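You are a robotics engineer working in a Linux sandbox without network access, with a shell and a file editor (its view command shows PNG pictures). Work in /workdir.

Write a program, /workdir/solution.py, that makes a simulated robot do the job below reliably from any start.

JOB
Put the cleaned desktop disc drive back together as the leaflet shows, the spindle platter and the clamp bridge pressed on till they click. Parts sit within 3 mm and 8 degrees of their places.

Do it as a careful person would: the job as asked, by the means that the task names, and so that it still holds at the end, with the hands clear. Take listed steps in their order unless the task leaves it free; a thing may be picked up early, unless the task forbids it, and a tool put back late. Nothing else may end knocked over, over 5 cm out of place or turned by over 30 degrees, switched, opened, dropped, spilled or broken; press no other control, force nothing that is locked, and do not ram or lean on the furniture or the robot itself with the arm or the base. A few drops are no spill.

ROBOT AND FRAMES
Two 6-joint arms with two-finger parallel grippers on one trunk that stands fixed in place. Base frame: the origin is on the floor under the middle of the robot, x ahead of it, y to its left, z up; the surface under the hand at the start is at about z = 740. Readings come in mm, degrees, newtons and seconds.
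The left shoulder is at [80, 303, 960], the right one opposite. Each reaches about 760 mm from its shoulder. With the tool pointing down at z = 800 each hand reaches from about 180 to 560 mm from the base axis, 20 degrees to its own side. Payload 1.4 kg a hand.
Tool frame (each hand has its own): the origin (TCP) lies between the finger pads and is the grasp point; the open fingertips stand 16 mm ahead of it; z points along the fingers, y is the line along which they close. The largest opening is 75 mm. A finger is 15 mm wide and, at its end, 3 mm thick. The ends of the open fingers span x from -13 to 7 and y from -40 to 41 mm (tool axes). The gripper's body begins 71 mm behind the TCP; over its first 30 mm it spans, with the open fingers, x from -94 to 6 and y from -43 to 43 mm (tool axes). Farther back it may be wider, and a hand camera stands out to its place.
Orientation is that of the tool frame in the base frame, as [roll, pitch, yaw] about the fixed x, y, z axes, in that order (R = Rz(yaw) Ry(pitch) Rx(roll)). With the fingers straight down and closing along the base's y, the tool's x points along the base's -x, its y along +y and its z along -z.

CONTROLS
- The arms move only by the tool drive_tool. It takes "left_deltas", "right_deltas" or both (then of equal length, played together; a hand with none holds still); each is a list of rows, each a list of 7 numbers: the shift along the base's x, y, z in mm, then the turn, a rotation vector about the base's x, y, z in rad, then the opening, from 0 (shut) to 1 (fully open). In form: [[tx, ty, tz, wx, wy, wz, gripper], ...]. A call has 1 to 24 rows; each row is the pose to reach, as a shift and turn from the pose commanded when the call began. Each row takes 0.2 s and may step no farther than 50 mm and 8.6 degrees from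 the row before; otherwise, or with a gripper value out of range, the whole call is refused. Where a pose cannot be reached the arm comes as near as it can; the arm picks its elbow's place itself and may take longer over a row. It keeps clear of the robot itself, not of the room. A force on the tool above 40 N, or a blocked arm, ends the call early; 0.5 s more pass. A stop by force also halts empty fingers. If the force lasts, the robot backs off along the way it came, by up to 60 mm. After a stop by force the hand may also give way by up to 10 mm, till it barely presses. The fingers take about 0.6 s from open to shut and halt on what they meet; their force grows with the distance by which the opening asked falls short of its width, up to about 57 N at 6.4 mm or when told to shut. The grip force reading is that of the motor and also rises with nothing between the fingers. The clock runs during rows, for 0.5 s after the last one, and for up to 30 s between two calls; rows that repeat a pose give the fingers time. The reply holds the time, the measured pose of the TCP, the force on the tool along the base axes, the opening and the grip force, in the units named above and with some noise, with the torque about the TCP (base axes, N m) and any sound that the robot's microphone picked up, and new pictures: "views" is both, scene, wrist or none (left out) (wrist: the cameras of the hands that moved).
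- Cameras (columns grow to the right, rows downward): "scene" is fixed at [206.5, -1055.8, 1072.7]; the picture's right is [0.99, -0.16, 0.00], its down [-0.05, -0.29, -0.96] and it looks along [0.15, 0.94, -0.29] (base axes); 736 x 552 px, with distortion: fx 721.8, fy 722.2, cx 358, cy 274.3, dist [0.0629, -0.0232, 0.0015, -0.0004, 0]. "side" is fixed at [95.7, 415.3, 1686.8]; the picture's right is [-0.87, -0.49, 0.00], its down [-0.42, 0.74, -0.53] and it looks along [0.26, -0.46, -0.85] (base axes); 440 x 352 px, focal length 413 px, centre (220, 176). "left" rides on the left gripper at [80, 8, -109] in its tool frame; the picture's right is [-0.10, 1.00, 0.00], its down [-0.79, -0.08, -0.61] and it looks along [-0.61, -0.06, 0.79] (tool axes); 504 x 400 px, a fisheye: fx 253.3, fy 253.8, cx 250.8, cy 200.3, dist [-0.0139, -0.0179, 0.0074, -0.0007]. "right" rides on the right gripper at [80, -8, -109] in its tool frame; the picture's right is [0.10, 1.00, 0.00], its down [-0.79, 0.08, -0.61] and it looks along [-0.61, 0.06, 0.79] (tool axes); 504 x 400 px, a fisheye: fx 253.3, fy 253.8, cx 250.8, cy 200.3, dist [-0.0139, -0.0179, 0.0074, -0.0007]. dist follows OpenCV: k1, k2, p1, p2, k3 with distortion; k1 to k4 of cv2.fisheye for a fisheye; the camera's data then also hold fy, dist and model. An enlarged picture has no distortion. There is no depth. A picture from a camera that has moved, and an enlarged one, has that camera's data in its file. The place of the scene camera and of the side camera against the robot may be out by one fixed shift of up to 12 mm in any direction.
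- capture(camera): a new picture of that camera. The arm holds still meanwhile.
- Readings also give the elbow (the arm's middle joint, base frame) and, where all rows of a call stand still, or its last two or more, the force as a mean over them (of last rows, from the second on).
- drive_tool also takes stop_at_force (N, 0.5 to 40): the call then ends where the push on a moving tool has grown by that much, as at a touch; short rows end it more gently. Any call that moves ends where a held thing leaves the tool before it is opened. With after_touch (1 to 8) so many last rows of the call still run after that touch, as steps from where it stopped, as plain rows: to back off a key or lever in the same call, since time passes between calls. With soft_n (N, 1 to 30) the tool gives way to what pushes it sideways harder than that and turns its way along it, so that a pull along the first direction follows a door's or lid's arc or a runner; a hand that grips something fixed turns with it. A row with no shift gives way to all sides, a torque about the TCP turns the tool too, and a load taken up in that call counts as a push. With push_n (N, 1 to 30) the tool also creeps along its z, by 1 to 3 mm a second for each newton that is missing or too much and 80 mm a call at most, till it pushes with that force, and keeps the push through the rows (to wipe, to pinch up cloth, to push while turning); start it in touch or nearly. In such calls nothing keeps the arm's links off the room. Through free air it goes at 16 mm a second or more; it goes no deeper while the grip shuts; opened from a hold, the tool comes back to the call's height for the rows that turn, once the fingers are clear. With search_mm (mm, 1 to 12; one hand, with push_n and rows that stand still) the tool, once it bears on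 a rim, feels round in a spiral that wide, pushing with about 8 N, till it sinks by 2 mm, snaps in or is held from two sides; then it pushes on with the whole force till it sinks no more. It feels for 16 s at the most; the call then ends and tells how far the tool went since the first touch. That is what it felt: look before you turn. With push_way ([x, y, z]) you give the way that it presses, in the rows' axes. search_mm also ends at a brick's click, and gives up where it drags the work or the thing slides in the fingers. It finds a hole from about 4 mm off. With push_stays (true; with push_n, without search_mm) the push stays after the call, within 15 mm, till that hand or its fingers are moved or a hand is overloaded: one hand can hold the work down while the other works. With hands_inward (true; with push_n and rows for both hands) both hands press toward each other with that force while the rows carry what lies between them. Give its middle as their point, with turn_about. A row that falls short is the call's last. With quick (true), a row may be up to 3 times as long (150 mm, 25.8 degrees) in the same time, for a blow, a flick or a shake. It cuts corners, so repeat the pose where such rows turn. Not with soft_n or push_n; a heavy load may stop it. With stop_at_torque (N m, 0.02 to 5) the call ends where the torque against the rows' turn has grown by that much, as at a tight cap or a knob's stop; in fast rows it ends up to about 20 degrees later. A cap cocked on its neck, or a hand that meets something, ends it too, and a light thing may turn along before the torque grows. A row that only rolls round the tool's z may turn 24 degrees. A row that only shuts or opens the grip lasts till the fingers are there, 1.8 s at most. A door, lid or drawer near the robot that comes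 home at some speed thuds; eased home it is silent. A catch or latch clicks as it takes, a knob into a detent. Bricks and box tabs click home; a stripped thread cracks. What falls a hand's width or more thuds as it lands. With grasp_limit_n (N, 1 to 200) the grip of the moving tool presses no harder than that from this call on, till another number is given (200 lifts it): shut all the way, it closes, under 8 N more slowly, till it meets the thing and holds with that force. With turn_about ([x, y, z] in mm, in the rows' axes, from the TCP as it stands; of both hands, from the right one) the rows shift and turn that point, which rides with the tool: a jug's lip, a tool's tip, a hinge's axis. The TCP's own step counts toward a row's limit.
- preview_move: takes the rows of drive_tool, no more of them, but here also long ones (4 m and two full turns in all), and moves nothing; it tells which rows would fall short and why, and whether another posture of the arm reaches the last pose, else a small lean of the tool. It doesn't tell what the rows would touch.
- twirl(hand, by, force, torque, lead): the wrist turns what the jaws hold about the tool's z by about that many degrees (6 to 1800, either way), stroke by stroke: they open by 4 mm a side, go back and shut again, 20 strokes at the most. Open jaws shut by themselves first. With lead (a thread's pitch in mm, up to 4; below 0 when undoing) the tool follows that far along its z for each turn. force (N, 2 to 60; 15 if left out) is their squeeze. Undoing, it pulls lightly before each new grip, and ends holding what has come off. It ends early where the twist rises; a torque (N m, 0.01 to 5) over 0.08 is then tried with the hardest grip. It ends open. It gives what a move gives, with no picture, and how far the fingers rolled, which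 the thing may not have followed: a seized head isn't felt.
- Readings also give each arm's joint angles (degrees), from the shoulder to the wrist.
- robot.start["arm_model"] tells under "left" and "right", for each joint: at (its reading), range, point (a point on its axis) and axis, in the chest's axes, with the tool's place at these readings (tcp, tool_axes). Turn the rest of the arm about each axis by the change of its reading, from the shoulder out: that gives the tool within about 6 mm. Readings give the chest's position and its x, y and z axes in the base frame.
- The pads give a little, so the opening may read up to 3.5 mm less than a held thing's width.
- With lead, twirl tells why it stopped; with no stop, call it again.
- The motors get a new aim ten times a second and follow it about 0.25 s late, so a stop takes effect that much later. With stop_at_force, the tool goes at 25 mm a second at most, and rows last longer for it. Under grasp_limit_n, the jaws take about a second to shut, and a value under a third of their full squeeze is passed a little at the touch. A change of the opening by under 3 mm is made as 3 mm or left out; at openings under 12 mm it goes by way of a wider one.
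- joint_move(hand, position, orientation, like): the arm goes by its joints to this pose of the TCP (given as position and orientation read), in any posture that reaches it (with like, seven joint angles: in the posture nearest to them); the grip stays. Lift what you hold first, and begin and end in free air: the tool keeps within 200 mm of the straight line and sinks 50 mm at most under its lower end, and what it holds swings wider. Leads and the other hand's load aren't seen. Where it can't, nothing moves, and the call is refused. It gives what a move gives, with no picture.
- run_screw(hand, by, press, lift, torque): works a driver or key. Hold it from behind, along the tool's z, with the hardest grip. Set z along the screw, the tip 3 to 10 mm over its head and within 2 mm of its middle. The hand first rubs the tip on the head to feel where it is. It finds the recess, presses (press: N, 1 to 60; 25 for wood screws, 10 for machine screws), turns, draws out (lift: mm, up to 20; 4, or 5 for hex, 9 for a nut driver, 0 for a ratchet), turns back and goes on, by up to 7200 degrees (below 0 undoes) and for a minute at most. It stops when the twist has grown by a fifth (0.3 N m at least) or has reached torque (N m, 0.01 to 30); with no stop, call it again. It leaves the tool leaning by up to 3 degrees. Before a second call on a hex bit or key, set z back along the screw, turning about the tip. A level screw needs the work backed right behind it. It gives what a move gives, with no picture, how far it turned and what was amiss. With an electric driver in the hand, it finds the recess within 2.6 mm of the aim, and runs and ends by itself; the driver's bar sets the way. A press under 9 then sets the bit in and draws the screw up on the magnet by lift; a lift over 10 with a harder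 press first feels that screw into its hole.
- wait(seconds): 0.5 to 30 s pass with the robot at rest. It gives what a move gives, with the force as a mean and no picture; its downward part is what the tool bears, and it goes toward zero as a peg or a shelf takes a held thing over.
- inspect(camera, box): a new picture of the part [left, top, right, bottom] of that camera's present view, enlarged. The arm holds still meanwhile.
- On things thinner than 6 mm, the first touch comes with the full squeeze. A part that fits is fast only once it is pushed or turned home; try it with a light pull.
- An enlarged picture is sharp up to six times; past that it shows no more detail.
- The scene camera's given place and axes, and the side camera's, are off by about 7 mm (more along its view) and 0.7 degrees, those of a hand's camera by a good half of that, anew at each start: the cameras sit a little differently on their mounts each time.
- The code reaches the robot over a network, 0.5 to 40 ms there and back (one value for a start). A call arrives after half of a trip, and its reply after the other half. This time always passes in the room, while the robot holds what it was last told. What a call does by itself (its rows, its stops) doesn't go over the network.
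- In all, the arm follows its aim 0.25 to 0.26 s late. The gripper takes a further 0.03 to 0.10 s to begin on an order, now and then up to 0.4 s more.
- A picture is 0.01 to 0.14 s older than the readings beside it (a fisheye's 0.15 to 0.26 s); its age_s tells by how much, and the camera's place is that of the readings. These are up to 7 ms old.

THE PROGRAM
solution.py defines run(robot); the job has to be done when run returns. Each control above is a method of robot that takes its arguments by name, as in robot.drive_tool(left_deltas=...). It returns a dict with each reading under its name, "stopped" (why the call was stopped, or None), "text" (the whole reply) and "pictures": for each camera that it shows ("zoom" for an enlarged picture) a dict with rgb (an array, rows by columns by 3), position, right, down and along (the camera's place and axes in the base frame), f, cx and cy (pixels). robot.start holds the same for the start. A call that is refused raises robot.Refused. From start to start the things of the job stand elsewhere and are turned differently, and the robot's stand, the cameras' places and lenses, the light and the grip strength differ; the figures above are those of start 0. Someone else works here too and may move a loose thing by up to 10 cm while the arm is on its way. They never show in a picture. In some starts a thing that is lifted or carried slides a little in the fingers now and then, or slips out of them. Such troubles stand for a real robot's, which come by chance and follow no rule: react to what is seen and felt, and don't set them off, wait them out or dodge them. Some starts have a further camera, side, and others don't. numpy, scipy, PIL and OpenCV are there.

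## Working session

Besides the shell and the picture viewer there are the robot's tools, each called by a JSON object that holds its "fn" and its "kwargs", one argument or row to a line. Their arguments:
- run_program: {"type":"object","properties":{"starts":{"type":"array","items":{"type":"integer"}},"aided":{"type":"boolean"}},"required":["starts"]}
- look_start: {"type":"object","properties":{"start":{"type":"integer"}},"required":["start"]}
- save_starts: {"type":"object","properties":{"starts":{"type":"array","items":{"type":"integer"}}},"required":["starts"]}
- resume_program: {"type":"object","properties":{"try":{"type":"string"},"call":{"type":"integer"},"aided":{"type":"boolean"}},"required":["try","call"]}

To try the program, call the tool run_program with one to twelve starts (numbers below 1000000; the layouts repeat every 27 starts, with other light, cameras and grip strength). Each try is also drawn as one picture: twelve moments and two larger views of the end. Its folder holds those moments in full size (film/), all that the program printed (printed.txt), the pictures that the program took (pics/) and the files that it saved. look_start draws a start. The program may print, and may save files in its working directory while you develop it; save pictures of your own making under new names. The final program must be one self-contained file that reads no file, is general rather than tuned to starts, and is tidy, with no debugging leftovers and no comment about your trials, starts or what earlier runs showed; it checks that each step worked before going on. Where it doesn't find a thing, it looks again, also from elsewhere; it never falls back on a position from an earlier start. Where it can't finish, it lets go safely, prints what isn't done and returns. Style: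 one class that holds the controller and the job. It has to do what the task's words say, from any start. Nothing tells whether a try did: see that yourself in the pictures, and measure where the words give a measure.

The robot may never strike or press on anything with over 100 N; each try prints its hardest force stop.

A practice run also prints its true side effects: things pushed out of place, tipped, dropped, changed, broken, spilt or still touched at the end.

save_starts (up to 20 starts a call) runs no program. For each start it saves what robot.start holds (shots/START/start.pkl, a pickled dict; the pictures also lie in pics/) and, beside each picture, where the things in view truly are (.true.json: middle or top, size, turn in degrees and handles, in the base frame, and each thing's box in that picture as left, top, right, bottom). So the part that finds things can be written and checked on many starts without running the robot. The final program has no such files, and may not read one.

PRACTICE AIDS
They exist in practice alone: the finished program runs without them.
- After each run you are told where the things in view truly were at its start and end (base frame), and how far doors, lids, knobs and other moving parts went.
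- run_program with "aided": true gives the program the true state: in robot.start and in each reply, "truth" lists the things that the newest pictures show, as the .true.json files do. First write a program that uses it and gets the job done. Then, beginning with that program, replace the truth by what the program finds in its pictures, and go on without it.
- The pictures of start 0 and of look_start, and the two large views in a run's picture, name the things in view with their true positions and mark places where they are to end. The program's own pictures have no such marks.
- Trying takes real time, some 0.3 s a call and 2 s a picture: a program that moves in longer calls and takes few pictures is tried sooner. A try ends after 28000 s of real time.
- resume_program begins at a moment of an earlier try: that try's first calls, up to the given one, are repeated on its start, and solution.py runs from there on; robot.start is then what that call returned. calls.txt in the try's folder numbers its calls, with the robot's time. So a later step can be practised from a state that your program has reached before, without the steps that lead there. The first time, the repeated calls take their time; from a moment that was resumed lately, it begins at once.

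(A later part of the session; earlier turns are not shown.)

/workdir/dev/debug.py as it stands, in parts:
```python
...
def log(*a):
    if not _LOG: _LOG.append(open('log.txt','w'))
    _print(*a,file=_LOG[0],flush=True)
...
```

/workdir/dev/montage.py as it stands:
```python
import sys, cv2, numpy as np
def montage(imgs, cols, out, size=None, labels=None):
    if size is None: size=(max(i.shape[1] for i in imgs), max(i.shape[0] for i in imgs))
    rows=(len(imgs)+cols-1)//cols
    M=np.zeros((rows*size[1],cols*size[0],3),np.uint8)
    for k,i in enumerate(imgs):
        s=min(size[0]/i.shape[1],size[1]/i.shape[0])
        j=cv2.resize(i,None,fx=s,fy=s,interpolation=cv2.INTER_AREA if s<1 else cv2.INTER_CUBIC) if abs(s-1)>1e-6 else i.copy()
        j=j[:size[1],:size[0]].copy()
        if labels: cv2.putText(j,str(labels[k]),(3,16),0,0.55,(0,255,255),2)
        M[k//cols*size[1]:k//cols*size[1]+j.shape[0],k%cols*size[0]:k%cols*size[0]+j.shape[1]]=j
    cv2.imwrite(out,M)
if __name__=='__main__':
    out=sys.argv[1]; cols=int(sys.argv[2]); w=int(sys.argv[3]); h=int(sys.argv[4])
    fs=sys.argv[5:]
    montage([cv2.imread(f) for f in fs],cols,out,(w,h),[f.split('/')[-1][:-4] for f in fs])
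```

{"fn": "run_program", "kwargs": {
  "starts": [26,21,25,12],
  "aided": true
}}

```text
start 26: the program ran to its end; ended at 288 s after 277 calls; force stops 0; side effects: none; picture: runs/027_start26/film.png
truly, at the start (base frame, mm): drive chassis middle [461.0, 25.0, 762.0], turned 100.0 degrees; controller board middle [538.0, -316.0, 753.0], turned -99.0 degrees; rubber damper middle [259.0, -220.0, 744.0], turned -137.0 degrees; rubber damper middle [343.0, 24.0, 744.0], turned 94.0 degrees; rubber damper middle [307.0, -63.0, 744.0], turned -99.0 degrees; rubber damper middle [306.0, -488.0, 744.0], turned -45.0 degrees; motor deck middle [461.0, -198.0, 758.0], turned -156.0 degrees; laser pickup middle [422.0, -310.0, 745.0], turned 94.0 degrees; large gear middle [359.0, -201.0, 747.0], turned -87.0 degrees; small gear middle [323.0, -360.0, 747.0], turned 41.0 degrees; medium gear middle [576.0, -162.0, 747.0], turned 106.0 degrees; disc loader middle [456.0, 215.0, 756.0], turned -87.0 degrees; clamp disc middle [251.0, 47.0, 746.0], turned 107.0 degrees; spindle platter middle [524.0, -100.0, 745.0], turned -144.0 degrees; clamp bridge middle [526.0, 359.0, 753.0], turned -18.0 degrees; antistatic pad middle [493.0, -185.0, 745.0], turned -90.0 degrees
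truly, at the end (base frame, mm): drive chassis middle [453.0, -20.0, 762.0], turned 140.0 degrees; controller board middle [441.0, -35.0, 748.0], turned 140.0 degrees; rubber damper middle [261.0, -219.0, 744.0], turned -133.0 degrees; rubber damper middle [442.0, -92.0, 748.0], turned 97.0 degrees; rubber damper middle [384.0, -43.0, 748.0], turned -127.0 degrees; rubber damper middle [497.0, -27.0, 748.0], turned 134.0 degrees; motor deck middle [461.0, -198.0, 758.0], turned -156.0 degrees; laser pickup middle [422.0, -310.0, 745.0], turned 94.0 degrees; large gear middle [359.0, -201.0, 747.0], turned -87.0 degrees; small gear middle [323.0, -360.0, 747.0], turned 41.0 degrees; medium gear middle [576.0, -162.0, 747.0], turned 106.0 degrees; disc loader middle [456.0, 215.0, 756.0], turned -87.0 degrees; clamp disc middle [251.0, 47.0, 746.0], turned 107.0 degrees; spindle platter middle [524.0, -100.0, 745.0], turned -144.0 degrees; clamp bridge middle [526.0, 359.0, 753.0], turned -18.0 degrees; antistatic pad middle [493.0, -185.0, 745.0], turned -90.0 degrees
truly, parts that move: flat return box lid flap turns from 90 (shut) to 0 (open) degrees: 0 at the start, 0 to 0 on the way, 0 at the end
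f131 Setback: the damper has slipped out of the fingers.
f158 Setback: the right arm was stopped (out of reach).
f159 Setback: the right arm was stopped (out of reach).
f160 Setback: the right arm was stopped (out of reach).
f161 Setback: the right arm was stopped (out of reach).
f162 Setback: the right arm was stopped (out of reach).
f163 Setback: the right arm was stopped (out of reach).
moves 12 plunges 4 real 443 cpu 61

start 21: the program ran to its end; ended at 474 s after 456 calls; force stops 0; side effects: dd large is still touched; picture: runs/027_start21/film.png
truly, at the start (base frame, mm): drive chassis middle [454.0, -10.0, 762.0], turned 94.0 degrees; controller board middle [550.0, -380.0, 753.0], turned -126.0 degrees; rubber damper middle [464.0, -364.0, 744.0], turned 13.0 degrees; rubber damper middle [313.0, -369.0, 744.0], turned 78.0 degrees; rubber damper middle [573.0, -79.0, 744.0], turned -46.0 degrees; rubber damper middle [618.0, -262.0, 744.0], turned -11.0 degrees; motor deck middle [416.0, -259.0, 754.0], turned -36.0 degrees; laser pickup middle [467.0, -439.0, 745.0], turned -93.0 degrees; large gear middle [549.0, -157.0, 747.0], turned 77.0 degrees; small gear middle [560.0, -480.0, 747.0], turned 136.0 degrees; medium gear middle [314.0, -46.0, 747.0], turned 176.0 degrees; disc loader middle [546.0, 171.0, 756.0], turned -83.0 degrees; clamp disc middle [619.0, -100.0, 746.0], turned -21.0 degrees; spindle platter middle [409.0, -450.0, 745.0], turned 133.0 degrees; clamp bridge middle [471.0, 293.0, 753.0], turned -7.0 degrees; antistatic pad middle [471.0, 293.0, 744.0], turned -97.0 degrees
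truly, at the end (base frame, mm): drive chassis middle [399.0, 27.0, 762.0], turned 20.0 degrees; controller board middle [392.0, 45.0, 748.0], turned 20.0 degrees; rubber damper middle [342.0, 72.0, 748.0], turned -21.0 degrees; rubber damper middle [414.0, 98.0, 748.0], turned 124.0 degrees; rubber damper middle [371.0, -7.0, 748.0], turned -27.0 degrees; rubber damper middle [442.0, 19.0, 748.0], turned 9.0 degrees; motor deck middle [416.0, -259.0, 754.0], turned -36.0 degrees; laser pickup middle [467.0, -439.0, 745.0], turned -93.0 degrees; large gear middle [388.0, -36.0, 790.0], turned 98.0 degrees; small gear middle [417.0, -29.0, 751.0], turned -169.0 degrees; medium gear middle [441.0, -19.0, 751.0], turned 174.0 degrees; disc loader middle [546.0, 171.0, 756.0], turned -83.0 degrees; clamp disc middle [619.0, -100.0, 746.0], turned -21.0 degrees; spindle platter middle [409.0, -450.0, 745.0], turned 133.0 degrees; clamp bridge middle [471.0, 293.0, 753.0], turned -7.0 degrees; antistatic pad middle [501.0, -259.0, 745.0], turned -77.0 degrees
f217 Setback: the white gear has slid in the fingers.
f229 Setback: the white gear has slid in the fingers.
f241 Setback: the white gear has slid in the fingers.
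f253 Setback: the white gear has slid in the fingers.
f265 Setback: the white gear has slid in the fingers.
f277 Setback: the white gear has slid in the fingers.
f289 Setback: the white gear has slid in the fingers.
moves 21 plunges 7 real 698 cpu 84

start 25: the program ran to its end; ended at 704 s after 646 calls; force stops 0; side effects: none; picture: runs/027_start25/film.png
truly, at the start (base frame, mm): drive chassis middle [515.0, -62.0, 762.0], turned 23.0 degrees; controller board middle [516.0, -409.0, 753.0], turned -91.0 degrees; rubber damper middle [375.0, -143.0, 744.0], turned 121.0 degrees; rubber damper middle [284.0, -30.0, 744.0], turned 19.0 degrees; rubber damper middle [416.0, -380.0, 744.0], turned -159.0 degrees; rubber damper middle [479.0, -355.0, 744.0], turned 35.0 degrees; motor deck middle [492.0, -267.0, 758.0], turned -94.0 degrees; laser pickup middle [509.0, -536.0, 745.0], turned -48.0 degrees; large gear middle [325.0, -345.0, 747.0], turned 115.0 degrees; small gear middle [352.0, -85.0, 747.0], turned 127.0 degrees; medium gear middle [358.0, -33.0, 747.0], turned -119.0 degrees; disc loader middle [473.0, 135.0, 756.0], turned -90.0 degrees; clamp disc middle [331.0, 27.0, 746.0], turned -112.0 degrees; spindle platter middle [318.0, -409.0, 745.0], turned -116.0 degrees; clamp bridge middle [560.0, 284.0, 753.0], turned -34.0 degrees; antistatic pad middle [477.0, 135.0, 747.0], turned -90.0 degrees
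truly, at the end (base frame, mm): drive chassis middle [515.0, -62.0, 762.0], turned 23.0 degrees; controller board middle [506.0, -44.0, 748.0], turned 23.0 degrees; rubber damper middle [558.0, -67.0, 748.0], turned 120.0 degrees; rubber damper middle [488.0, -98.0, 748.0], turned -20.0 degrees; rubber damper middle [526.0, 9.0, 748.0], turned -115.0 degrees; rubber damper middle [455.0, -20.0, 748.0], turned 67.0 degrees; motor deck middle [507.0, -44.0, 761.0], turned 23.0 degrees; laser pickup middle [500.0, -28.0, 760.0], turned 23.0 degrees; large gear middle [508.0, -129.0, 751.0], turned 137.0 degrees; small gear middle [536.0, -116.0, 751.0], turned 101.0 degrees; medium gear middle [559.0, -107.0, 751.0], turned -143.0 degrees; disc loader middle [517.0, -66.0, 769.0], turned 23.0 degrees; clamp disc middle [517.0, -69.0, 781.0], turned 115.0 degrees; spindle platter middle [518.0, -69.0, 768.0], turned -164.0 degrees; clamp bridge middle [518.0, -70.0, 781.0], turned 23.0 degrees; antistatic pad middle [516.0, -409.0, 744.0], turned -91.0 degrees
f095 Setback: the damper was not gripped well.
f411 The drive is assembled.
moves 17 plunges 15 real 947 cpu 92

start 12: the program ran to its end; ended at 880 s after 811 calls; force stops 0; side effects: none; picture: runs/027_start12/film.png
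truly, at the start (base frame, mm): drive chassis middle [503.0, -100.0, 762.0], turned -92.0 degrees; controller board middle [627.0, -314.0, 753.0], turned -93.0 degrees; rubber damper middle [464.0, -401.0, 744.0], turned 28.0 degrees; rubber damper middle [623.0, -190.0, 744.0], turned 57.0 degrees; rubber damper middle [618.0, -240.0, 744.0], turned -133.0 degrees; rubber damper middle [313.0, -371.0, 744.0], turned 28.0 degrees; motor deck middle [507.0, -274.0, 758.0], turned 106.0 degrees; laser pickup middle [384.0, -538.0, 745.0], turned -40.0 degrees; large gear middle [350.0, -299.0, 747.0], turned -123.0 degrees; small gear middle [567.0, -502.0, 747.0], turned -166.0 degrees; medium gear middle [287.0, -196.0, 747.0], turned 168.0 degrees; disc loader middle [352.0, 93.0, 746.0], turned 178.0 degrees; clamp disc middle [373.0, -37.0, 746.0], turned 55.0 degrees; spindle platter middle [365.0, -442.0, 745.0], turned -119.0 degrees; clamp bridge middle [438.0, 275.0, 753.0], turned -8.0 degrees; antistatic pad middle [493.0, 100.0, 747.0], turned -90.0 degrees
truly, at the end (base frame, mm): drive chassis middle [503.0, -100.0, 762.0], turned -92.0 degrees; controller board middle [522.0, -100.0, 748.0], turned -92.0 degrees; rubber damper middle [566.0, -64.0, 748.0], turned 42.0 degrees; motor deck middle [521.0, -100.0, 761.0], turned -92.0 degrees; laser pickup middle [538.0, -100.0, 760.0], turned -92.0 degrees; large gear middle [446.0, -66.0, 751.0], turned -105.0 degrees; small gear middle [445.0, -97.0, 751.0], turned -116.0 degrees; medium gear middle [444.0, -122.0, 751.0], turned 172.0 degrees; disc loader middle [500.0, -99.0, 769.0], turned -92.0 degrees; clamp disc middle [494.0, -100.0, 781.0], turned 35.0 degrees; spindle platter middle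 [494.0, -99.0, 768.0], turned 5.0 degrees; clamp bridge middle [495.0, -99.0, 781.0], turned -92.0 degrees; antistatic pad middle [438.0, 275.0, 744.0], turned -98.0 degrees; antistatic pad middle [498.0, -294.0, 745.0], turned -105.0 degrees; antistatic pad middle [627.0, -314.0, 744.0], turned -93.0 degrees; antistatic pad middle [493.0, 100.0, 747.0], turned -90.0 degrees
truly, parts that move: flat return box lid flap turns from 90 (shut) to 0 (open) degrees: 0 at the start, 0 to 0 on the way, 0 at the end
f169 Setback: the damper was not gripped well.
f235 Setback: the red gear was not gripped well.
f399 Setback: the pickup is not where it should be.
f586 The drive is assembled.
moves 19 plunges 26 real 1182 cpu 125
```

```bash
cd /workdir && cat > dev/l.sh <<'E'
#!/bin/bash
# l.sh RUN_startS : events only
grep -n -E "^==|picked|   !|Setback|seated|offset|SLI" /workdir/runs/$1/log.txt | cut -c1-${2:-150}
E
chmod +x dev/l.sh; dev/l.sh 027_start26 220 | tail -32; echo; dev/l.sh 027_start21 | sed -n '/white gear/,$p' | head -8;  grep -A14 "== white gear" runs/027_start21/log.txt | head -16
```

```text
151:  picked w 11.9 F 2.9 [0.7 0.3 0.1] [-0.1  0.1 -0. ]
158:  offset [  -0.3   -0.9   23.    -0.3   -0.7 -166.9] [-0.4, -0.4, 0.2]
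162:  offset [   0.1    0.2   10.9   -0.2   -0.5 -167.1] [-0.3, 1.0, 0.5]
168:  offset [  -0.     0.3   -0.7   -0.3   -0.5 -167.2] [1.3, 0.1, 1.1]
172:  seated damper [   0.2    0.5   -0.2   -0.2    0.1 -167.2]
173:== damper R0 w13 SEAT [0.6] t=193 real 324 call 199
176:  SLIP damper at [ 260.  -221.3  760. ]
177:f131 Setback: the damper has slipped out of the fingers.
186:== damper R0 w13 SEAT [0.6] t=210 real 355 call 219
190:  picked w 11.3 F 3.1 [ 0.3 -0.4  0.7] [ 0.4  0.1 -0. ]
197:  offset [-1.8  2.8 20.1  0.4 -0.1 35.7] [-1.2, -1.1, 0.8]
201:  offset [-0.5  0.3 13.6  0.3 -0.1 35.7] [0.1, 0.4, 0.2]
207:  offset [-0.6  0.1  0.3  0.   0.1 35.7] [1.2, 0.4, 2.1]
211:  seated damper [-0.5  0.   0.7 -0.   0.1 35.7]
212:== damper R10 w13 SEAT [0.3] t=257 real 417 call 254
214:   ! None ["right hand out of reach, approached as far as the arm can: row 3 (row 3: the arm would meet the robot's body; short by 3.0 mm and 0.0 degrees)"]
215:f158 Setback: the right arm was stopped (out of reach).
216:== damper R10 w13 SEAT [0.3] t=266 real 423 call 258
218:   ! None ["right hand out of reach, approached as far as the arm can: row 2 (row 2: the arm would meet the robot's body; short by 3.0 mm and 0.0 degrees)"]
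219:f159 Setback: the right arm was stopped (out of reach).
220:== damper R10 w13 SEAT [0.3] t=271 real 427 call 262
222:   ! None ["right hand out of reach, approached as far as the arm can: row 2 (row 2: the arm would meet the robot's body; short by 3.0 mm and 0.0 degrees)"]
223:f160 Setback: the right arm was stopped (out of reach).
224:== damper R10 w13 SEAT [0.3] t=276 real 431 call 266
226:   ! None ["right hand out of reach, approached as far as the arm can: row 2 (row 2: the arm would meet the robot's body; short by 4.0 mm and 0.0 degrees)"]
227:f161 Setback: the right arm was stopped (out of reach).
228:== damper R10 w13 SEAT [0.3] t=280 real 436 call 270
230:   ! None ["right hand out of reach, approached as far as the arm can: row 2 (row 2: the arm would meet the robot's body; short by 4.0 mm and 0.0 degrees)"]
231:f162 Setback: the right arm was stopped (out of reach).
232:== damper R10 w13 SEAT [0.3] t=285 real 440 call 274
234:   ! None ["right hand out of reach, approached as far as the arm can: row 2 (row 2: the arm would meet the robot's body; short by 3.0 mm and 0.0 degrees)"]
235:f163 Setback: the right arm was stopped (out of reach).

283:== white gear R10 w13 SEAT [0.3] t=321 real 509 call 324
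287:  picked w 12.1 F 21.8 [1.4 0.3 0.8] [-0.2 -0.8 -0.1]
295:f217 Setback: the white gear has slid in the fingers.
296:== white gear R10 w13 >(398,-110,0) [2.3] t=337 real 531 call 337
300:== white gear R0 w13 SEAT [0.0] t=347 real 543 call 345
304:  picked w 11.9 F 21.9 [ 0.4  0.1 -0.3] [ 0.1  0.1 -0.1]
312:f229 Setback: the white gear has slid in the fingers.
313:== white gear R0 w13 >(398,-110,0) [2.3] t=361 real 562 call 357
== white gear R10 w13 SEAT [0.3] t=321 real 509 call 324
   f208 r white gear m=0.88 n=378 s=0.3 [-0.2  0.4  0.2] [0.  0.2 0. ]
   f209 r white gear m=0.86 n=377 s=1.0 [ 0.5 -0.6 -0.9] [-0.1  0.1 -0. ]
   f210 r white gear m=0.72 n=320 s=0.9 [-0.6 -0.2  0.3] [-0.6 -0.5 -0. ]
  picked w 12.1 F 21.8 [1.4 0.3 0.8] [-0.2 -0.8 -0.1]
   f211 r chassis m=0.90 n=485 s=0.6 [ 0.8 -0.3  0.1] [ 0.1 -0.1 -0.1]
   f212 r board m=0.98 n=220 s=0.5 [ 0.7 -0.3  0.1] [-0.1 -0.1 -0.1]
   f213 r white gear m=0.34 n=286 s=0.6 [-0.3 -0.1  0.3] [-0.1 -0.1  0. ] REJECT
   f214 r white gear m=0.28 n=283 s=3.4 [0.7 0.3 0.1] [ 1.2 -2.6  0. ] REJECT
   f215 r white gear m=0.34 n=286 s=0.4 [-0.2 -0.1  0.3] [-0.1 -0.2 -0. ] REJECT
   f216 r white gear m=0.34 n=286 s=0.6 [-0.3 -0.1  0.3] [-0.1 -0.1  0. ] REJECT
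   f217 r white gear m=0.29 n=288 s=2.5 [-0.6 -0.3 -0. ] [-0.9  2.   0.1] REJECT
f217 Setback: the white gear has slid in the fingers.
== white gear R10 w13 >(398,-110,0) [2.3] t=337 real 531 call 337
   f218 r white gear m=0.70 n=320 s=0.3 [-0.3 -0.1  0.3] [ 0.  -0.1 -0. ]
  bear 1 [0.1, 1.1, 1.8] [-0.4  1.1  0.2]
```

```bash
cd /workdir && dev/l.sh 027_start12 120
```

```text
95:== board R28 w26 SEAT [3.2] t=63 real 157 call 96
99:  picked w 24.8 F 55.9 [ 0.   0.7 -0.6] [0.  0.1 0.1]
104:  offset [ 3.6 -1.6  9.1 -0.3 -0.2 -0.3] [-1.1, -0.4, -0.2]
107:  offset [ 0.1 -0.1  0.5  0.  -0.  -0. ] [-0.4, -0.7, -0.6]
112:  offset [ 0.1 -0.1  0.2 -0.1 -0.   0. ] [-0.1, 0.3, 1.0]
115:  seated board [ 0.1 -0.5  0.5 -0.3 -0.   0.1]
116:== damper R20 w13 SEAT [2.5] t=104 real 202 call 128
120:  picked w 10.8 F 6.2 [ 0.3 -0.2  1.3] [-0.2 -0.1  0.3]
127:  offset [  2.5  -1.   17.7  -0.    0.2 107.3] [-0.3, 0.5, 1.2]
131:  offset [  0.1  -0.2   9.1  -0.1   0.1 107.5] [-1.3, -1.0, -0.4]
137:  offset [  0.2  -0.5   0.2   0.5  -0.3 107.6] [1.3, 0.3, 1.1]
141:  seated damper [  0.2  -0.5   0.3   0.3  -0.4 107.6]
142:== damper R-10 w13 SEAT [1.2] t=136 real 247 call 159
146:  picked w 11.8 F 2.9 [ 1.  -0.4  0.4] [-0.  -0.1  0. ]
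153:  offset [   1.3    3.2   24.1    0.     0.5 -119.7] [-0.4, 0.6, 0.4]
157:  offset [  -0.     2.9   17.4   -0.     0.4 -119.2] [0.7, 0.7, 3.0]
162:  offset [  -1.5   -0.4   22.5   -0.2    0.3 -119.2] [-0.5, -0.4, -0.5]
166:  offset [  -0.1    0.6   13.8   -0.3   -0.3 -119.4] [0.3, 0.0, 1.0]
172:  offset [  -0.2    0.3    0.2   -0.3   -0.3 -119.5] [2.2, 0.8, 1.4]
176:  seated damper [  -0.4    0.2    0.2   -0.4   -0.  -119.5]
177:== damper R20 w13 SEAT [1.7] t=183 real 315 call 205
181:  SLID damper [0.5 0.3 4.1] [ 0.7  0.  -0. ]
182:  picked w 10.3 F 6.9 [1.5 0.  3.1] [0.6 0.1 0.2]
189:  offset [  2.7   0.5  20.5   0.2   0.  167. ] [-0.1, 0.4, 0.1]
193:  offset [ -0.    2.6  18.7   0.4  -0.3 167.3] [-0.3, 0.3, 5.1]
198:  offset [ -1.9   2.5  25.8   0.6  -0.8 167.3] [0.9, 0.1, 1.0]
202:  offset [ -1.    1.   18.7   0.2  -0.3 167.2] [-0.8, 0.0, 5.2]
207:  offset [ -0.1   2.1  26.    0.6  -0.6 167. ] [-0.7, 0.2, -0.2]
211:  offset [  0.8  -0.3   9.4  -0.   -0.3 167.1] [-0.4, 0.1, 0.4]
217:  offset [  1.5  -0.    1.3  -0.8   0.  167.3] [-0.6, 0.0, 1.5]
221:  seated damper [  0.8   0.1   0.7   0.2  -0.  167.3]
222:== damper R28 w13 SEAT [2.1] t=250 real 418 call 266
226:f169 Setback: the damper was not gripped well.
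227:== damper R28 w13 SEAT [2.1] t=282 real 445 call 287
231:  picked w 11.2 F 3.6 [-0.7 -0.1 -0.9] [ 0.  0. -0.]
238:  offset [ -0.7  -0.1  19.2  -0.1   0.5 167. ] [-0.3, -0.5, 0.7]
242:  offset [ -0.3   2.3  17.5   0.4  -0.7 166.8] [-0.6, 0.0, 4.3]
247:  offset [  0.3   0.6  22.8  -0.   -0.1 167.3] [-0.3, 0.3, 1.1]
251:  offset [ -0.7   3.2  17.6   0.3  -0.4 167.3] [-0.7, -0.1, 4.2]
256:  offset [  0.3   2.   26.7   0.2  -1.1 167.4] [0.1, -0.9, 0.8]
260:  offset [ -0.5   0.   13.6   0.4  -0.2 167.2] [0.2, -0.7, 1.3]
270:  offset [  0.4  -0.    0.2  -0.1   0.  167.2] [-1.0, -0.7, 3.2]
275:  seated damper [  0.5  -0.1   0.1  -0.2  -0.1 167.2]
276:== yellow gear R0 w13 SEAT [0.0] t=340 real 528 call 346
280:  picked w 11.8 F 22.8 [1.8 0.4 1.1] [-0.1 -0.3 -0.3]
295:  offset [-0.4 -2.5 23.5 -0.3  0.1 95.3] [0.2, 0.6, 0.2]
299:  offset [ 0.5  0.1 12.4 -0.2  0.1 95.2] [0.1, 0.5, -0.1]
305:  offset [-0.2 -0.1  1.9 -0.4  0.2 95.4] [0.0, 0.2, 0.8]
309:  seated yellow gear [ 0.1 -0.2  1.  -0.   0.1 95.4]
310:== red gear R20 w13 SEAT [0.9] t=371 real 582 call 375
314:f235 Setback: the red gear was not gripped well.
315:== red gear R20 w13 SEAT [0.9] t=387 real 594 call 387
319:  picked w 11.8 F 21.2 [ 0.   0.  -0.4] [-0.  -0.3 -0. ]
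326:  offset [  4.4  -1.7  19.6  -0.5   0.4 142.8] [-0.6, 0.1, 1.1]
330:  offset [  0.3  -0.   11.4  -0.   -0.3 143.1] [0.2, -0.1, 0.0]
336:  offset [  0.4   0.1   0.1   0.3  -0.5 143.2] [0.4, 0.5, 1.5]
340:  seated red gear [  0.4   0.1   0.2  -0.1  -0.1 143.1]
341:== white gear R0 w13 SEAT [0.0] t=414 real 637 call 414
345:  picked w 11.8 F 23.2 [-0.1 -0.1 -0.4] [-0.1  0.   0. ]
360:  offset [  2.6  -1.4  21.7  -0.4  -0.2 107.6] [-1.8, -0.4, 0.7]
364:  offset [ -0.2   2.1  18.5   0.6  -0.5 107.6] [-0.1, 0.1, 3.1]
377:  offset [ -2.3  -0.3  24.5   0.4  -0.1 107.5] [0.2, -0.1, 0.7]
381:  offset [  0.6  -0.6  11.7  -0.    0.  107.4] [0.8, 0.2, 1.1]
391:  offset [  0.6  -0.7   0.6   0.1   0.  107.3] [1.4, -0.3, 1.1]
395:  seated white gear [  0.5  -0.7   0.8  -0.1   0.  107.3]
396:== deck R10 w26 >(380,-242,0) [4.8] t=458 real 705 call 455
400:  picked w 24.9 F 55.7 [-0.1 -1.1 -0. ] [0.4 0.1 0.1]
404:== deck R10 w26 SEAT [0.6] t=484 real 728 call 473
408:  picked w 24.9 F 55.6 [-0.1  0.8  0. ] [0.1 0.2 0.5]
419:  offset [-1.9 -3.2 14.4 -0.2 -0.1 -0.1] [1.1, 0.1, -1.3]
427:  offset [ 0.1 -0.6  2.9 -0.1 -0.  -0. ] [0.7, -0.6, 0.3]
437:  offset [-0.1  0.2  1.1 -0.2 -0.2 -0. ] [-0.7, -0.9, 0.3]
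441:  seated deck [-0.1  0.6  0.4  0.3 -0.  -0. ]
442:== platter R0 w28 SEAT [0.2] t=521 real 773 call 504
446:  picked w 26.7 F 56.1 [ 0.4 -0.3  0.9] [-0.3 -0.5 -0. ]
459:  offset [  -0.4    0.6   13.5   -0.7    0.6 -143.7] [0.4, -0.6, 0.2]
468:  offset [   0.1    2.8    5.7    0.3    0.7 -143.3] [1.0, 0.7, 4.3]
478:   ! stopped in row 3 (right hand): the arm was blocked; the commanded pose is now the measured one []
494:  offset [  -0.6   -1.5    5.8   -0.6   -0.9 -143.1] [-1.8, -0.3, 0.3]
503:  offset [  -1.2    2.     5.8    0.5    0.6 -143.1] [0.8, 0.4, 3.1]
513:   ! stopped in row 3 (right hand): the arm was blocked; the commanded pose is now the measured one []
529:  offset [  -0.1   -1.9    5.8   -0.5   -0.7 -143.5] [-2.8, -1.3, 0.8]
534:  offset [   0.1   -0.1    1.3   -0.     0.  -143.5] [-0.2, 0.1, -0.2]
538:   ! None ['heard: snap']
544:== pickup R20 w44 SEAT [1.9] t=613 real 886 call 587
547:f399 Setback: the pickup is not where it should be.
551:== pickup R20 w44 SEAT [2.0] t=624 real 899 call 596
555:  picked w 42.8 F 55.8 [-0.   0.2  2.4] [-0.2 -0.3  0.2]
564:  offset [ 3.5  0.   7.7 -0.2 -0.1 -0.2] [-1.1, 0.5, -0.9]
569:  offset [-0.5 -0.3 -0.4  0.2  0.  -0. ] [-0.9, -0.4, 1.9]
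576:  offset [-0.3 -0.8 -0.3 -0.5 -0.1  0.1] [-1.9, -0.9, 0.6]
581:  seated pickup [-0.3 -0.8 -0.7 -0.6 -0.   0.1]
582:== loader R20 w55 SEAT [3.5] t=658 real 935 call 626
592:  picked w 54.0 F 56.1 [-1.2  0.1 -0. ] [ 0.2  0.3 -0. ]
609:  offset [ 0.7  0.2 10.5 -0.4 -0.6  0. ] [0.1, -0.7, 0.9]
614:  offset [ 0.5  1.1  8.5  0.2  0.3 -0.1] [-0.1, -0.1, 1.5]
628:  offset [ 1.3  0.8 15.5  0.2  0.  -0.2] [0.4, -0.1, -0.7]
633:  offset [-0.4  1.5  8.1  0.3 -0.  -0.1] [-1.0, -1.1, 3.2]
647:  offset [-1.5  1.4 21.1  0.5  0.3  0. ] [-0.8, 0.9, -0.3]
656:  offset [ 0.9 -1.6  1.6 -0.2  0.1  0. ] [-0.4, 0.7, -0.8]
667:  offset [ 0.   0.4  1.2 -0.1 -0.1 -0.1] [-1.1, -0.4, 1.9]
672:  seated loader [-0.   0.4  0.8  0.2  0.1 -0. ]
673:== bridge L10 w40 >(290,-132,80) [3.8] t=724 real 1008 call 683
677:  picked w 39.0 F 55.9 [-0.4 -0.1 -0.9] [0.2 0.2 0.2]
681:== bridge R0 w40 SEAT [0.4] t=754 real 1029 call 702
695:  picked w 39.4 F 55.8 [-0.8  0.1  0.3] [ 0.1 -0.  -0.5]
708:  offset [ 1.3  1.1 11.3  0.  -0.2  0.1] [-0.3, 0.7, -0.2]
713:  offset [ 0.8 -2.   7.6 -0.3 -0.3 -0. ] [-0.3, 0.8, 2.4]
730:  offset [ 0.3 -2.4 12.4 -0.3 -0.4  0.1] [0.0, 0.4, -0.8]
735:  offset [-1.3 -0.3  2.4  0.   0.1 -0.1] [-1.2, -0.2, -0.3]
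742:   ! None ['heard: snap']
748:== clamp R10 w33 SEAT [0.2] t=831 real 1119 call 765
752:  picked w 31.5 F 56.4 [-0.1 -0.7  1.4] [-3.2 -1.4  0.1]
761:  offset [   2.8    4.1   11.    -0.3    1.4 -107.1] [-0.6, -0.8, -0.4]
766:  offset [  -1.1    0.1    2.4    0.3   -0.4 -107.5] [-0.1, -0.2, 1.1]
773:  offset [  -1.     0.3    2.6    0.1   -0.4 -107.5] [0.2, 0.8, 0.8]
779:  offset [   0.6   -0.    11.6   -0.1   -0.3 -107.2] [-0.3, -0.4, -0.5]
784:  offset [  -0.7    0.8    2.2    0.2    0.4 -107.3] [0.4, 0.6, 2.8]
791:  offset [  -0.9    0.9    2.4    0.1    0.4 -107.4] [0.3, -0.1, 0.5]
796:  seated clamp [  -0.4    0.9    0.2   -0.3   -0.2 -107.5]
```

```bash
cd /workdir && grep -B7 "Setback" runs/027_start25/log.txt | cut -c1-130; grep -B4 "not gripped" runs/027_start12/log.txt | cut -c1-130; sed -n 460,482p runs/027_start12/log.txt | cut -c1-130; sed -n 748,796p runs/027_start12/log.txt | cut -c1-130; export OMP_NUM_THREADS=1; python3 dev/montage.py view/a.png 4 400 400 runs/027_start21/f210_* runs/027_start21/f213_* $(ls runs/027_start12/f*_whitegear.jpg | tail -9 | head -2) $(ls runs/027_start12/f*_clamp.jpg | tail -9 | sed -n '2p;4p;5p;9p')
```

```text
   f091 r chassis m=0.93 n=687 s=0.6 [ 0.5 -0.2  0.3] [ 0. -0. -0.]
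   f092 r board m=1.00 n=472 s=0.5 [-0.3 -0.2  0.2] [-0.2  0.5 -0.6]
  seated board [-0.6 -0.6  0.6 -0.3  0.  -0.4]
== damper R10 w13 SEAT [1.0] t=100 real 198 call 129
   f093 r damper m=0.96 n=180 s=0.5 [ 0.9 -0.5  0.3] [-0.1 -0.1  0. ]
   f094 r damper m=0.98 n=197 s=0.4 [ 0.   0.1 -0.4] [-0. -0. -0.]
   f095 r damper m=0.96 n=182 s=1.0 [-1.1 -0.5  2.9] [-0.1 -0.1 -0. ]
f095 Setback: the damper was not gripped well.
== damper R28 w13 SEAT [2.1] t=250 real 418 call 266
   f167 r damper m=0.96 n=176 s=0.7 [-0.4 -0.2 -0.7] [ 0.  -0.3  0. ]
   f168 r damper m=0.98 n=196 s=0.7 [-0.   0.1 -0. ] [ 0.  -0.4 -0. ]
   f169 r damper m=0.95 n=169 s=3.1 [ 8.   1.8 -6. ] [-0.1  0.   1.1]
f169 Setback: the damper was not gripped well.
--
== red gear R20 w13 SEAT [0.9] t=371 real 582 call 375
   f233 r red gear m=0.84 n=341 s=0.7 [0.3 1.  0.7] [-0.2  0.2  0. ]
   f234 r red gear m=0.81 n=379 s=1.9 [-1.  -1.3  0.2] [-0.3  0.2 -0. ]
   f235 r red gear m=0.83 n=321 s=0.7 [-0.3 -0.6  2.4] [-0.  0. -0.]
f235 Setback: the red gear was not gripped well.
   f349 r platter m=0.75 n=338 s=0.3 [ 0. -0. -0.] [-0.1 -0.1 -0. ]
   f350 r platter m=0.75 n=338 s=0.2 [ 0. -0. -0.] [-0.1 -0.1 -0. ]
   f351 r platter m=0.75 n=338 s=0.3 [ 0. -0. -0.] [-0.1 -0.1 -0. ]
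   f352 r platter m=0.75 n=338 s=0.3 [ 0. -0. -0.] [-0.1 -0.1 -0. ]
   f353 r platter m=0.75 n=338 s=2.6 [ 0.2 -0.1 -0.9] [0.4 0.9 0. ]
   f354 r chassis m=0.92 n=488 s=1.4 [-0.4  0.4  0.1] [ 0.1 -0.2  0.1]
   f355 r board none
   f356 r deck m=0.94 n=164 s=1.2 [-0.2  0.2  0.6] [-0.   0.3 -0. ]
  offset [   0.1    2.8    5.7    0.3    0.7 -143.3] [1.0, 0.7, 4.3]
  bear 3.5 [1.9, 1.7, 2.9] [ 0.4 -1.3 -0.1]
  bear 8 [3.3, 2.6, 9.7] [ 0.3 -0.9 -0.9]
  bear 11 [0.7, 0.0, 9.5] [-0.4 -1.  -1.9]
  bear 14 [-0.8, -0.7, 13.2] [-0.4 -0.9 -2.3]
  bear 17 [0.4, 0.5, 17.2] [-0.6 -0.9 -3.1]
  bear 20 [0.2, 0.4, 19.9] [-0.9 -1.1 -3.6]
  bear 23 [-0.3, -0.3, 22.7] [-1.1 -0.8 -4.5]
  bear 26 [1.3, 0.4, 25.6] [-2.9 -1.7 -6.3]
  bear 29 [1.8, 0.7, 28.3] [-3.2 -1.8 -7.2]
   ! stopped in row 3 (right hand): the arm was blocked; the commanded pose is now the measured one []
  bear 32 [0.0, 0.0, 0.7] [-0.2 -4.6  0.6]
  bear 1 [-0.2, -0.5, 4.0] [-0.3  1.4 -0.9]
   f357 r platter m=0.73 n=338 s=0.8 [-0.1  0.   0.2] [-0.1 -0.3 -0. ]
   f358 r platter m=0.74 n=338 s=0.8 [-0.   0.   0.2] [-0.1 -0.3  0. ]
== clamp R10 w33 SEAT [0.2] t=831 real 1119 call 765
   f551 r clamp m=0.98 n=381 s=0.8 [-0.2 -0.2  0.3] [ 0.1  0.3 -0. ]
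   f552 r clamp m=0.98 n=379 s=0.5 [-0.3 -0.1  0.4] [-0.   0.1 -0. ]
   f553 r clamp m=0.95 n=284 s=3.6 [ 1.3 -1.   0.8] [-3.1 -1.6  0. ]
  picked w 31.5 F 56.4 [-0.1 -0.7  1.4] [-3.2 -1.4  0.1]
   f554 r chassis m=0.65 n=201 s=1.9 [ 0.4 -2.2  0.6] [-0.1  0.5  0. ] REJECT
   f555 r loader m=0.88 n=330 s=1.5 [-1.4 -1.4 -0.3] [-0.3 -0.2  0.1]
   f556 r bridge m=0.62 n=347 s=1.8 [ 1.   0.6 -0.6] [-0.1 -0.7  0.5] REJECT
   f557 r clamp m=0.92 n=284 s=0.8 [ 0.  -0.   0.1] [ 0.1 -0.2  0. ]
   f558 r clamp m=0.98 n=286 s=0.5 [ 0.1  0.1 -0.1] [ 0.1 -0.1 -0. ]
   f559 r chassis m=0.90 n=119 s=2.9 [ 0.4  1.1 -0.5] [ 0.5  0.6 -0.1]
   f560 r loader m=0.86 n=327 s=0.4 [ 0.1 -0.   0.3] [-0. -0. -0.]
   f561 r bridge m=0.60 n=335 s=2.6 [-0.7 -0.6  0.2] [-0.3 -0.8  0.5] REJECT
  offset [   2.8    4.1   11.    -0.3    1.4 -107.1] [-0.6, -0.8, -0.4]
   f562 r clamp m=0.95 n=267 s=1.7 [ 0.   0.2 -0.2] [0.3 0.3 0. ]
   f563 r chassis m=0.78 n=118 s=2.7 [-0.7  0.  -0.8] [ 0.4 -0.3 -0.5]
   f564 r loader m=0.88 n=326 s=2.5 [-0.7 -0.9  0.2] [-0.4 -0.6  0.1]
   f565 r bridge m=0.64 n=331 s=2.7 [ 0.1 -0.2 -0. ] [-0.1 -0.6  1. ] REJECT
  offset [  -1.1    0.1    2.4    0.3   -0.4 -107.5] [-0.1, -0.2, 1.1]
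  bear 3.5 [2.2, 0.4, 3.7] [ 0.1 -1.3  0.1]
  bear 1 [0.2, 0.8, 0.8] [-0.1  0.6  0.3]
   f566 r clamp m=0.93 n=269 s=1.2 [ 0.1  0.2 -0.3] [ 0.3  0.2 -0. ]
   f567 r chassis m=0.87 n=100 s=2.9 [-0.1  1.5 -1. ] [ 0.4  0.2 -0.2]
   f568 r loader m=0.84 n=327 s=0.9 [0.1 0.1 0.1] [-0.1 -0.2 -0. ]
   f569 r bridge m=0.64 n=321 s=4.0 [-1.2 -0.7  0.2] [-0.1 -1.   1. ] REJECT
  offset [  -1.     0.3    2.6    0.1   -0.4 -107.5] [0.2, 0.8, 0.8]
   f570 r clamp m=0.93 n=286 s=0.7 [ 0.  -0.   0.1] [ 0.1 -0.2 -0. ]
   f571 r clamp m=0.93 n=286 s=0.6 [-0.1 -0.1  0.2] [ 0.1 -0.2 -0. ]
   f572 r chassis m=0.93 n=115 s=1.0 [ 0.1 -0.2 -0.3] [ 0.2  0.1 -0.1]
   f573 r loader m=0.89 n=329 s=1.2 [-0.4 -0.6  0.2] [-0.1 -0.2  0.2]
   f574 r bridge m=0.62 n=337 s=2.3 [-0.  -0.2  0.1] [-0.  -0.6  0.7] REJECT
  offset [   0.6   -0.    11.6   -0.1   -0.3 -107.2] [-0.3, -0.4, -0.5]
   f575 r clamp m=0.95 n=263 s=1.6 [-0.   0.2 -0.2] [0.4 0.4 0. ]
   f576 r chassis m=0.92 n=106 s=1.6 [ 0.4  0.4 -0.5] [0.2 0.2 0. ]
   f577 r loader m=0.86 n=332 s=1.0 [ 0.1 -0.   0. ] [-0.1 -0.1  0.2]
   f578 r bridge m=0.65 n=329 s=3.8 [-0.9 -0.8 -0.1] [-0.2 -0.9  1. ] REJECT
  offset [  -0.7    0.8    2.2    0.2    0.4 -107.3] [0.4, 0.6, 2.8]
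  bear 3.5 [-0.9, 0.0, 3.7] [ 0.2 -1.3 -0.6]
  bear 1 [0.3, -0.1, 0.5] [ 0.3 -0.1  0.9]
   f579 r clamp m=0.93 n=265 s=1.4 [ 0.   0.1 -0.2] [0.3 0.3 0. ]
   f580 r chassis m=0.91 n=108 s=2.2 [ 0.3  0.7 -0.4] [0.2 0.3 0.3]
   f581 r loader m=0.85 n=337 s=1.3 [ 0.4 -0.1  0.3] [-0.1 -0.1  0.2]
   f582 r bridge m=0.65 n=325 s=4.1 [-1.2 -0.7  0.2] [-0.1 -0.8  1. ] REJECT
  offset [  -0.9    0.9    2.4    0.1    0.4 -107.4] [0.3, -0.1, 0.5]
   f583 r chassis m=0.92 n=156 s=1.4 [ 0.3 -0.4  0.7] [-0.1  0.2  0.2]
   f584 r loader m=0.88 n=358 s=1.0 [-0.4 -0.4  0.7] [-0.1 -0.   0.1]
   f585 r bridge m=0.60 n=361 s=2.7 [-0.4 -0.2  0.6] [-0.1 -0.8  0.7] REJECT
   f586 r clamp m=0.90 n=292 s=1.4 [ 0.   0.7 -2.4] [ 0.2 -0.6  0.2]
  seated clamp [  -0.4    0.9    0.2   -0.3   -0.2 -107.5]
```

```bash
cd /workdir; wc -l src/*.py; ls dev runs | head -120
```

```text
  210 src/a_geom.py
  172 src/b_parts.py
  197 src/c_fit.py
  174 src/d_arm.py
  116 src/e_space.py
   83 src/e_spot.py
  213 src/f_core.py
   89 src/g_move.py
  135 src/h_find.py
  150 src/i_plan.py
  205 src/j_handle.py
   91 src/k_job.py
 1835 total
dev:
arm1.py
arm2.py
arm_fits.pkl
base.py
build.py
cal2.py
cal3.py
cal4.py
cal5.py
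calib.py
camerr.py
close.py
debug.py
e1.py
e2.py
e3.py
env.py
fr.py
h1.py
h2.py
h3.py
id1.py
id2.py
id3.py
id4.py
kin.py
l.sh
lay.py
m.sh
models0.py
montage.py
off.py
p1.py
p2.py
params.json
plot.py
pmodels.py
r1.py
s1.py
s2.py
s3.py
sub.py
t1.py
t2.py
t3.py
t4.py
t5.py
tri.py
truth.py
vis.py
x1.py
x10.py
x2.py
x3.py
x4.py
x5.py
x6.py
x7.py
x8.py
x9.py

runs:
002_start1
004_start4
005_start0
006_start16
006_start26
007_start0
007_start15
007_start17
007_start23
007_start9
008_start6
009_start6
010_start6
011_start6
012_start21
013_start21
014_start1
014_start2
014_start3
014_start5
015_start2
015_start21
015_start3
016_start21
016_start3
016_start5
017_start2
018_start21
018_start26
018_start3
019_start21
019_start26
019_start9
020_start0
020_start1
021_start10
021_start11
021_start12
021_start13
021_start2
021_start3
021_start4
021_start5
021_start6
021_start7
021_start8
021_start9
022_start12
022_start14
022_start15
022_start16
022_start17
022_start18
022_start19
022_start20
022_start21
022_start3
```

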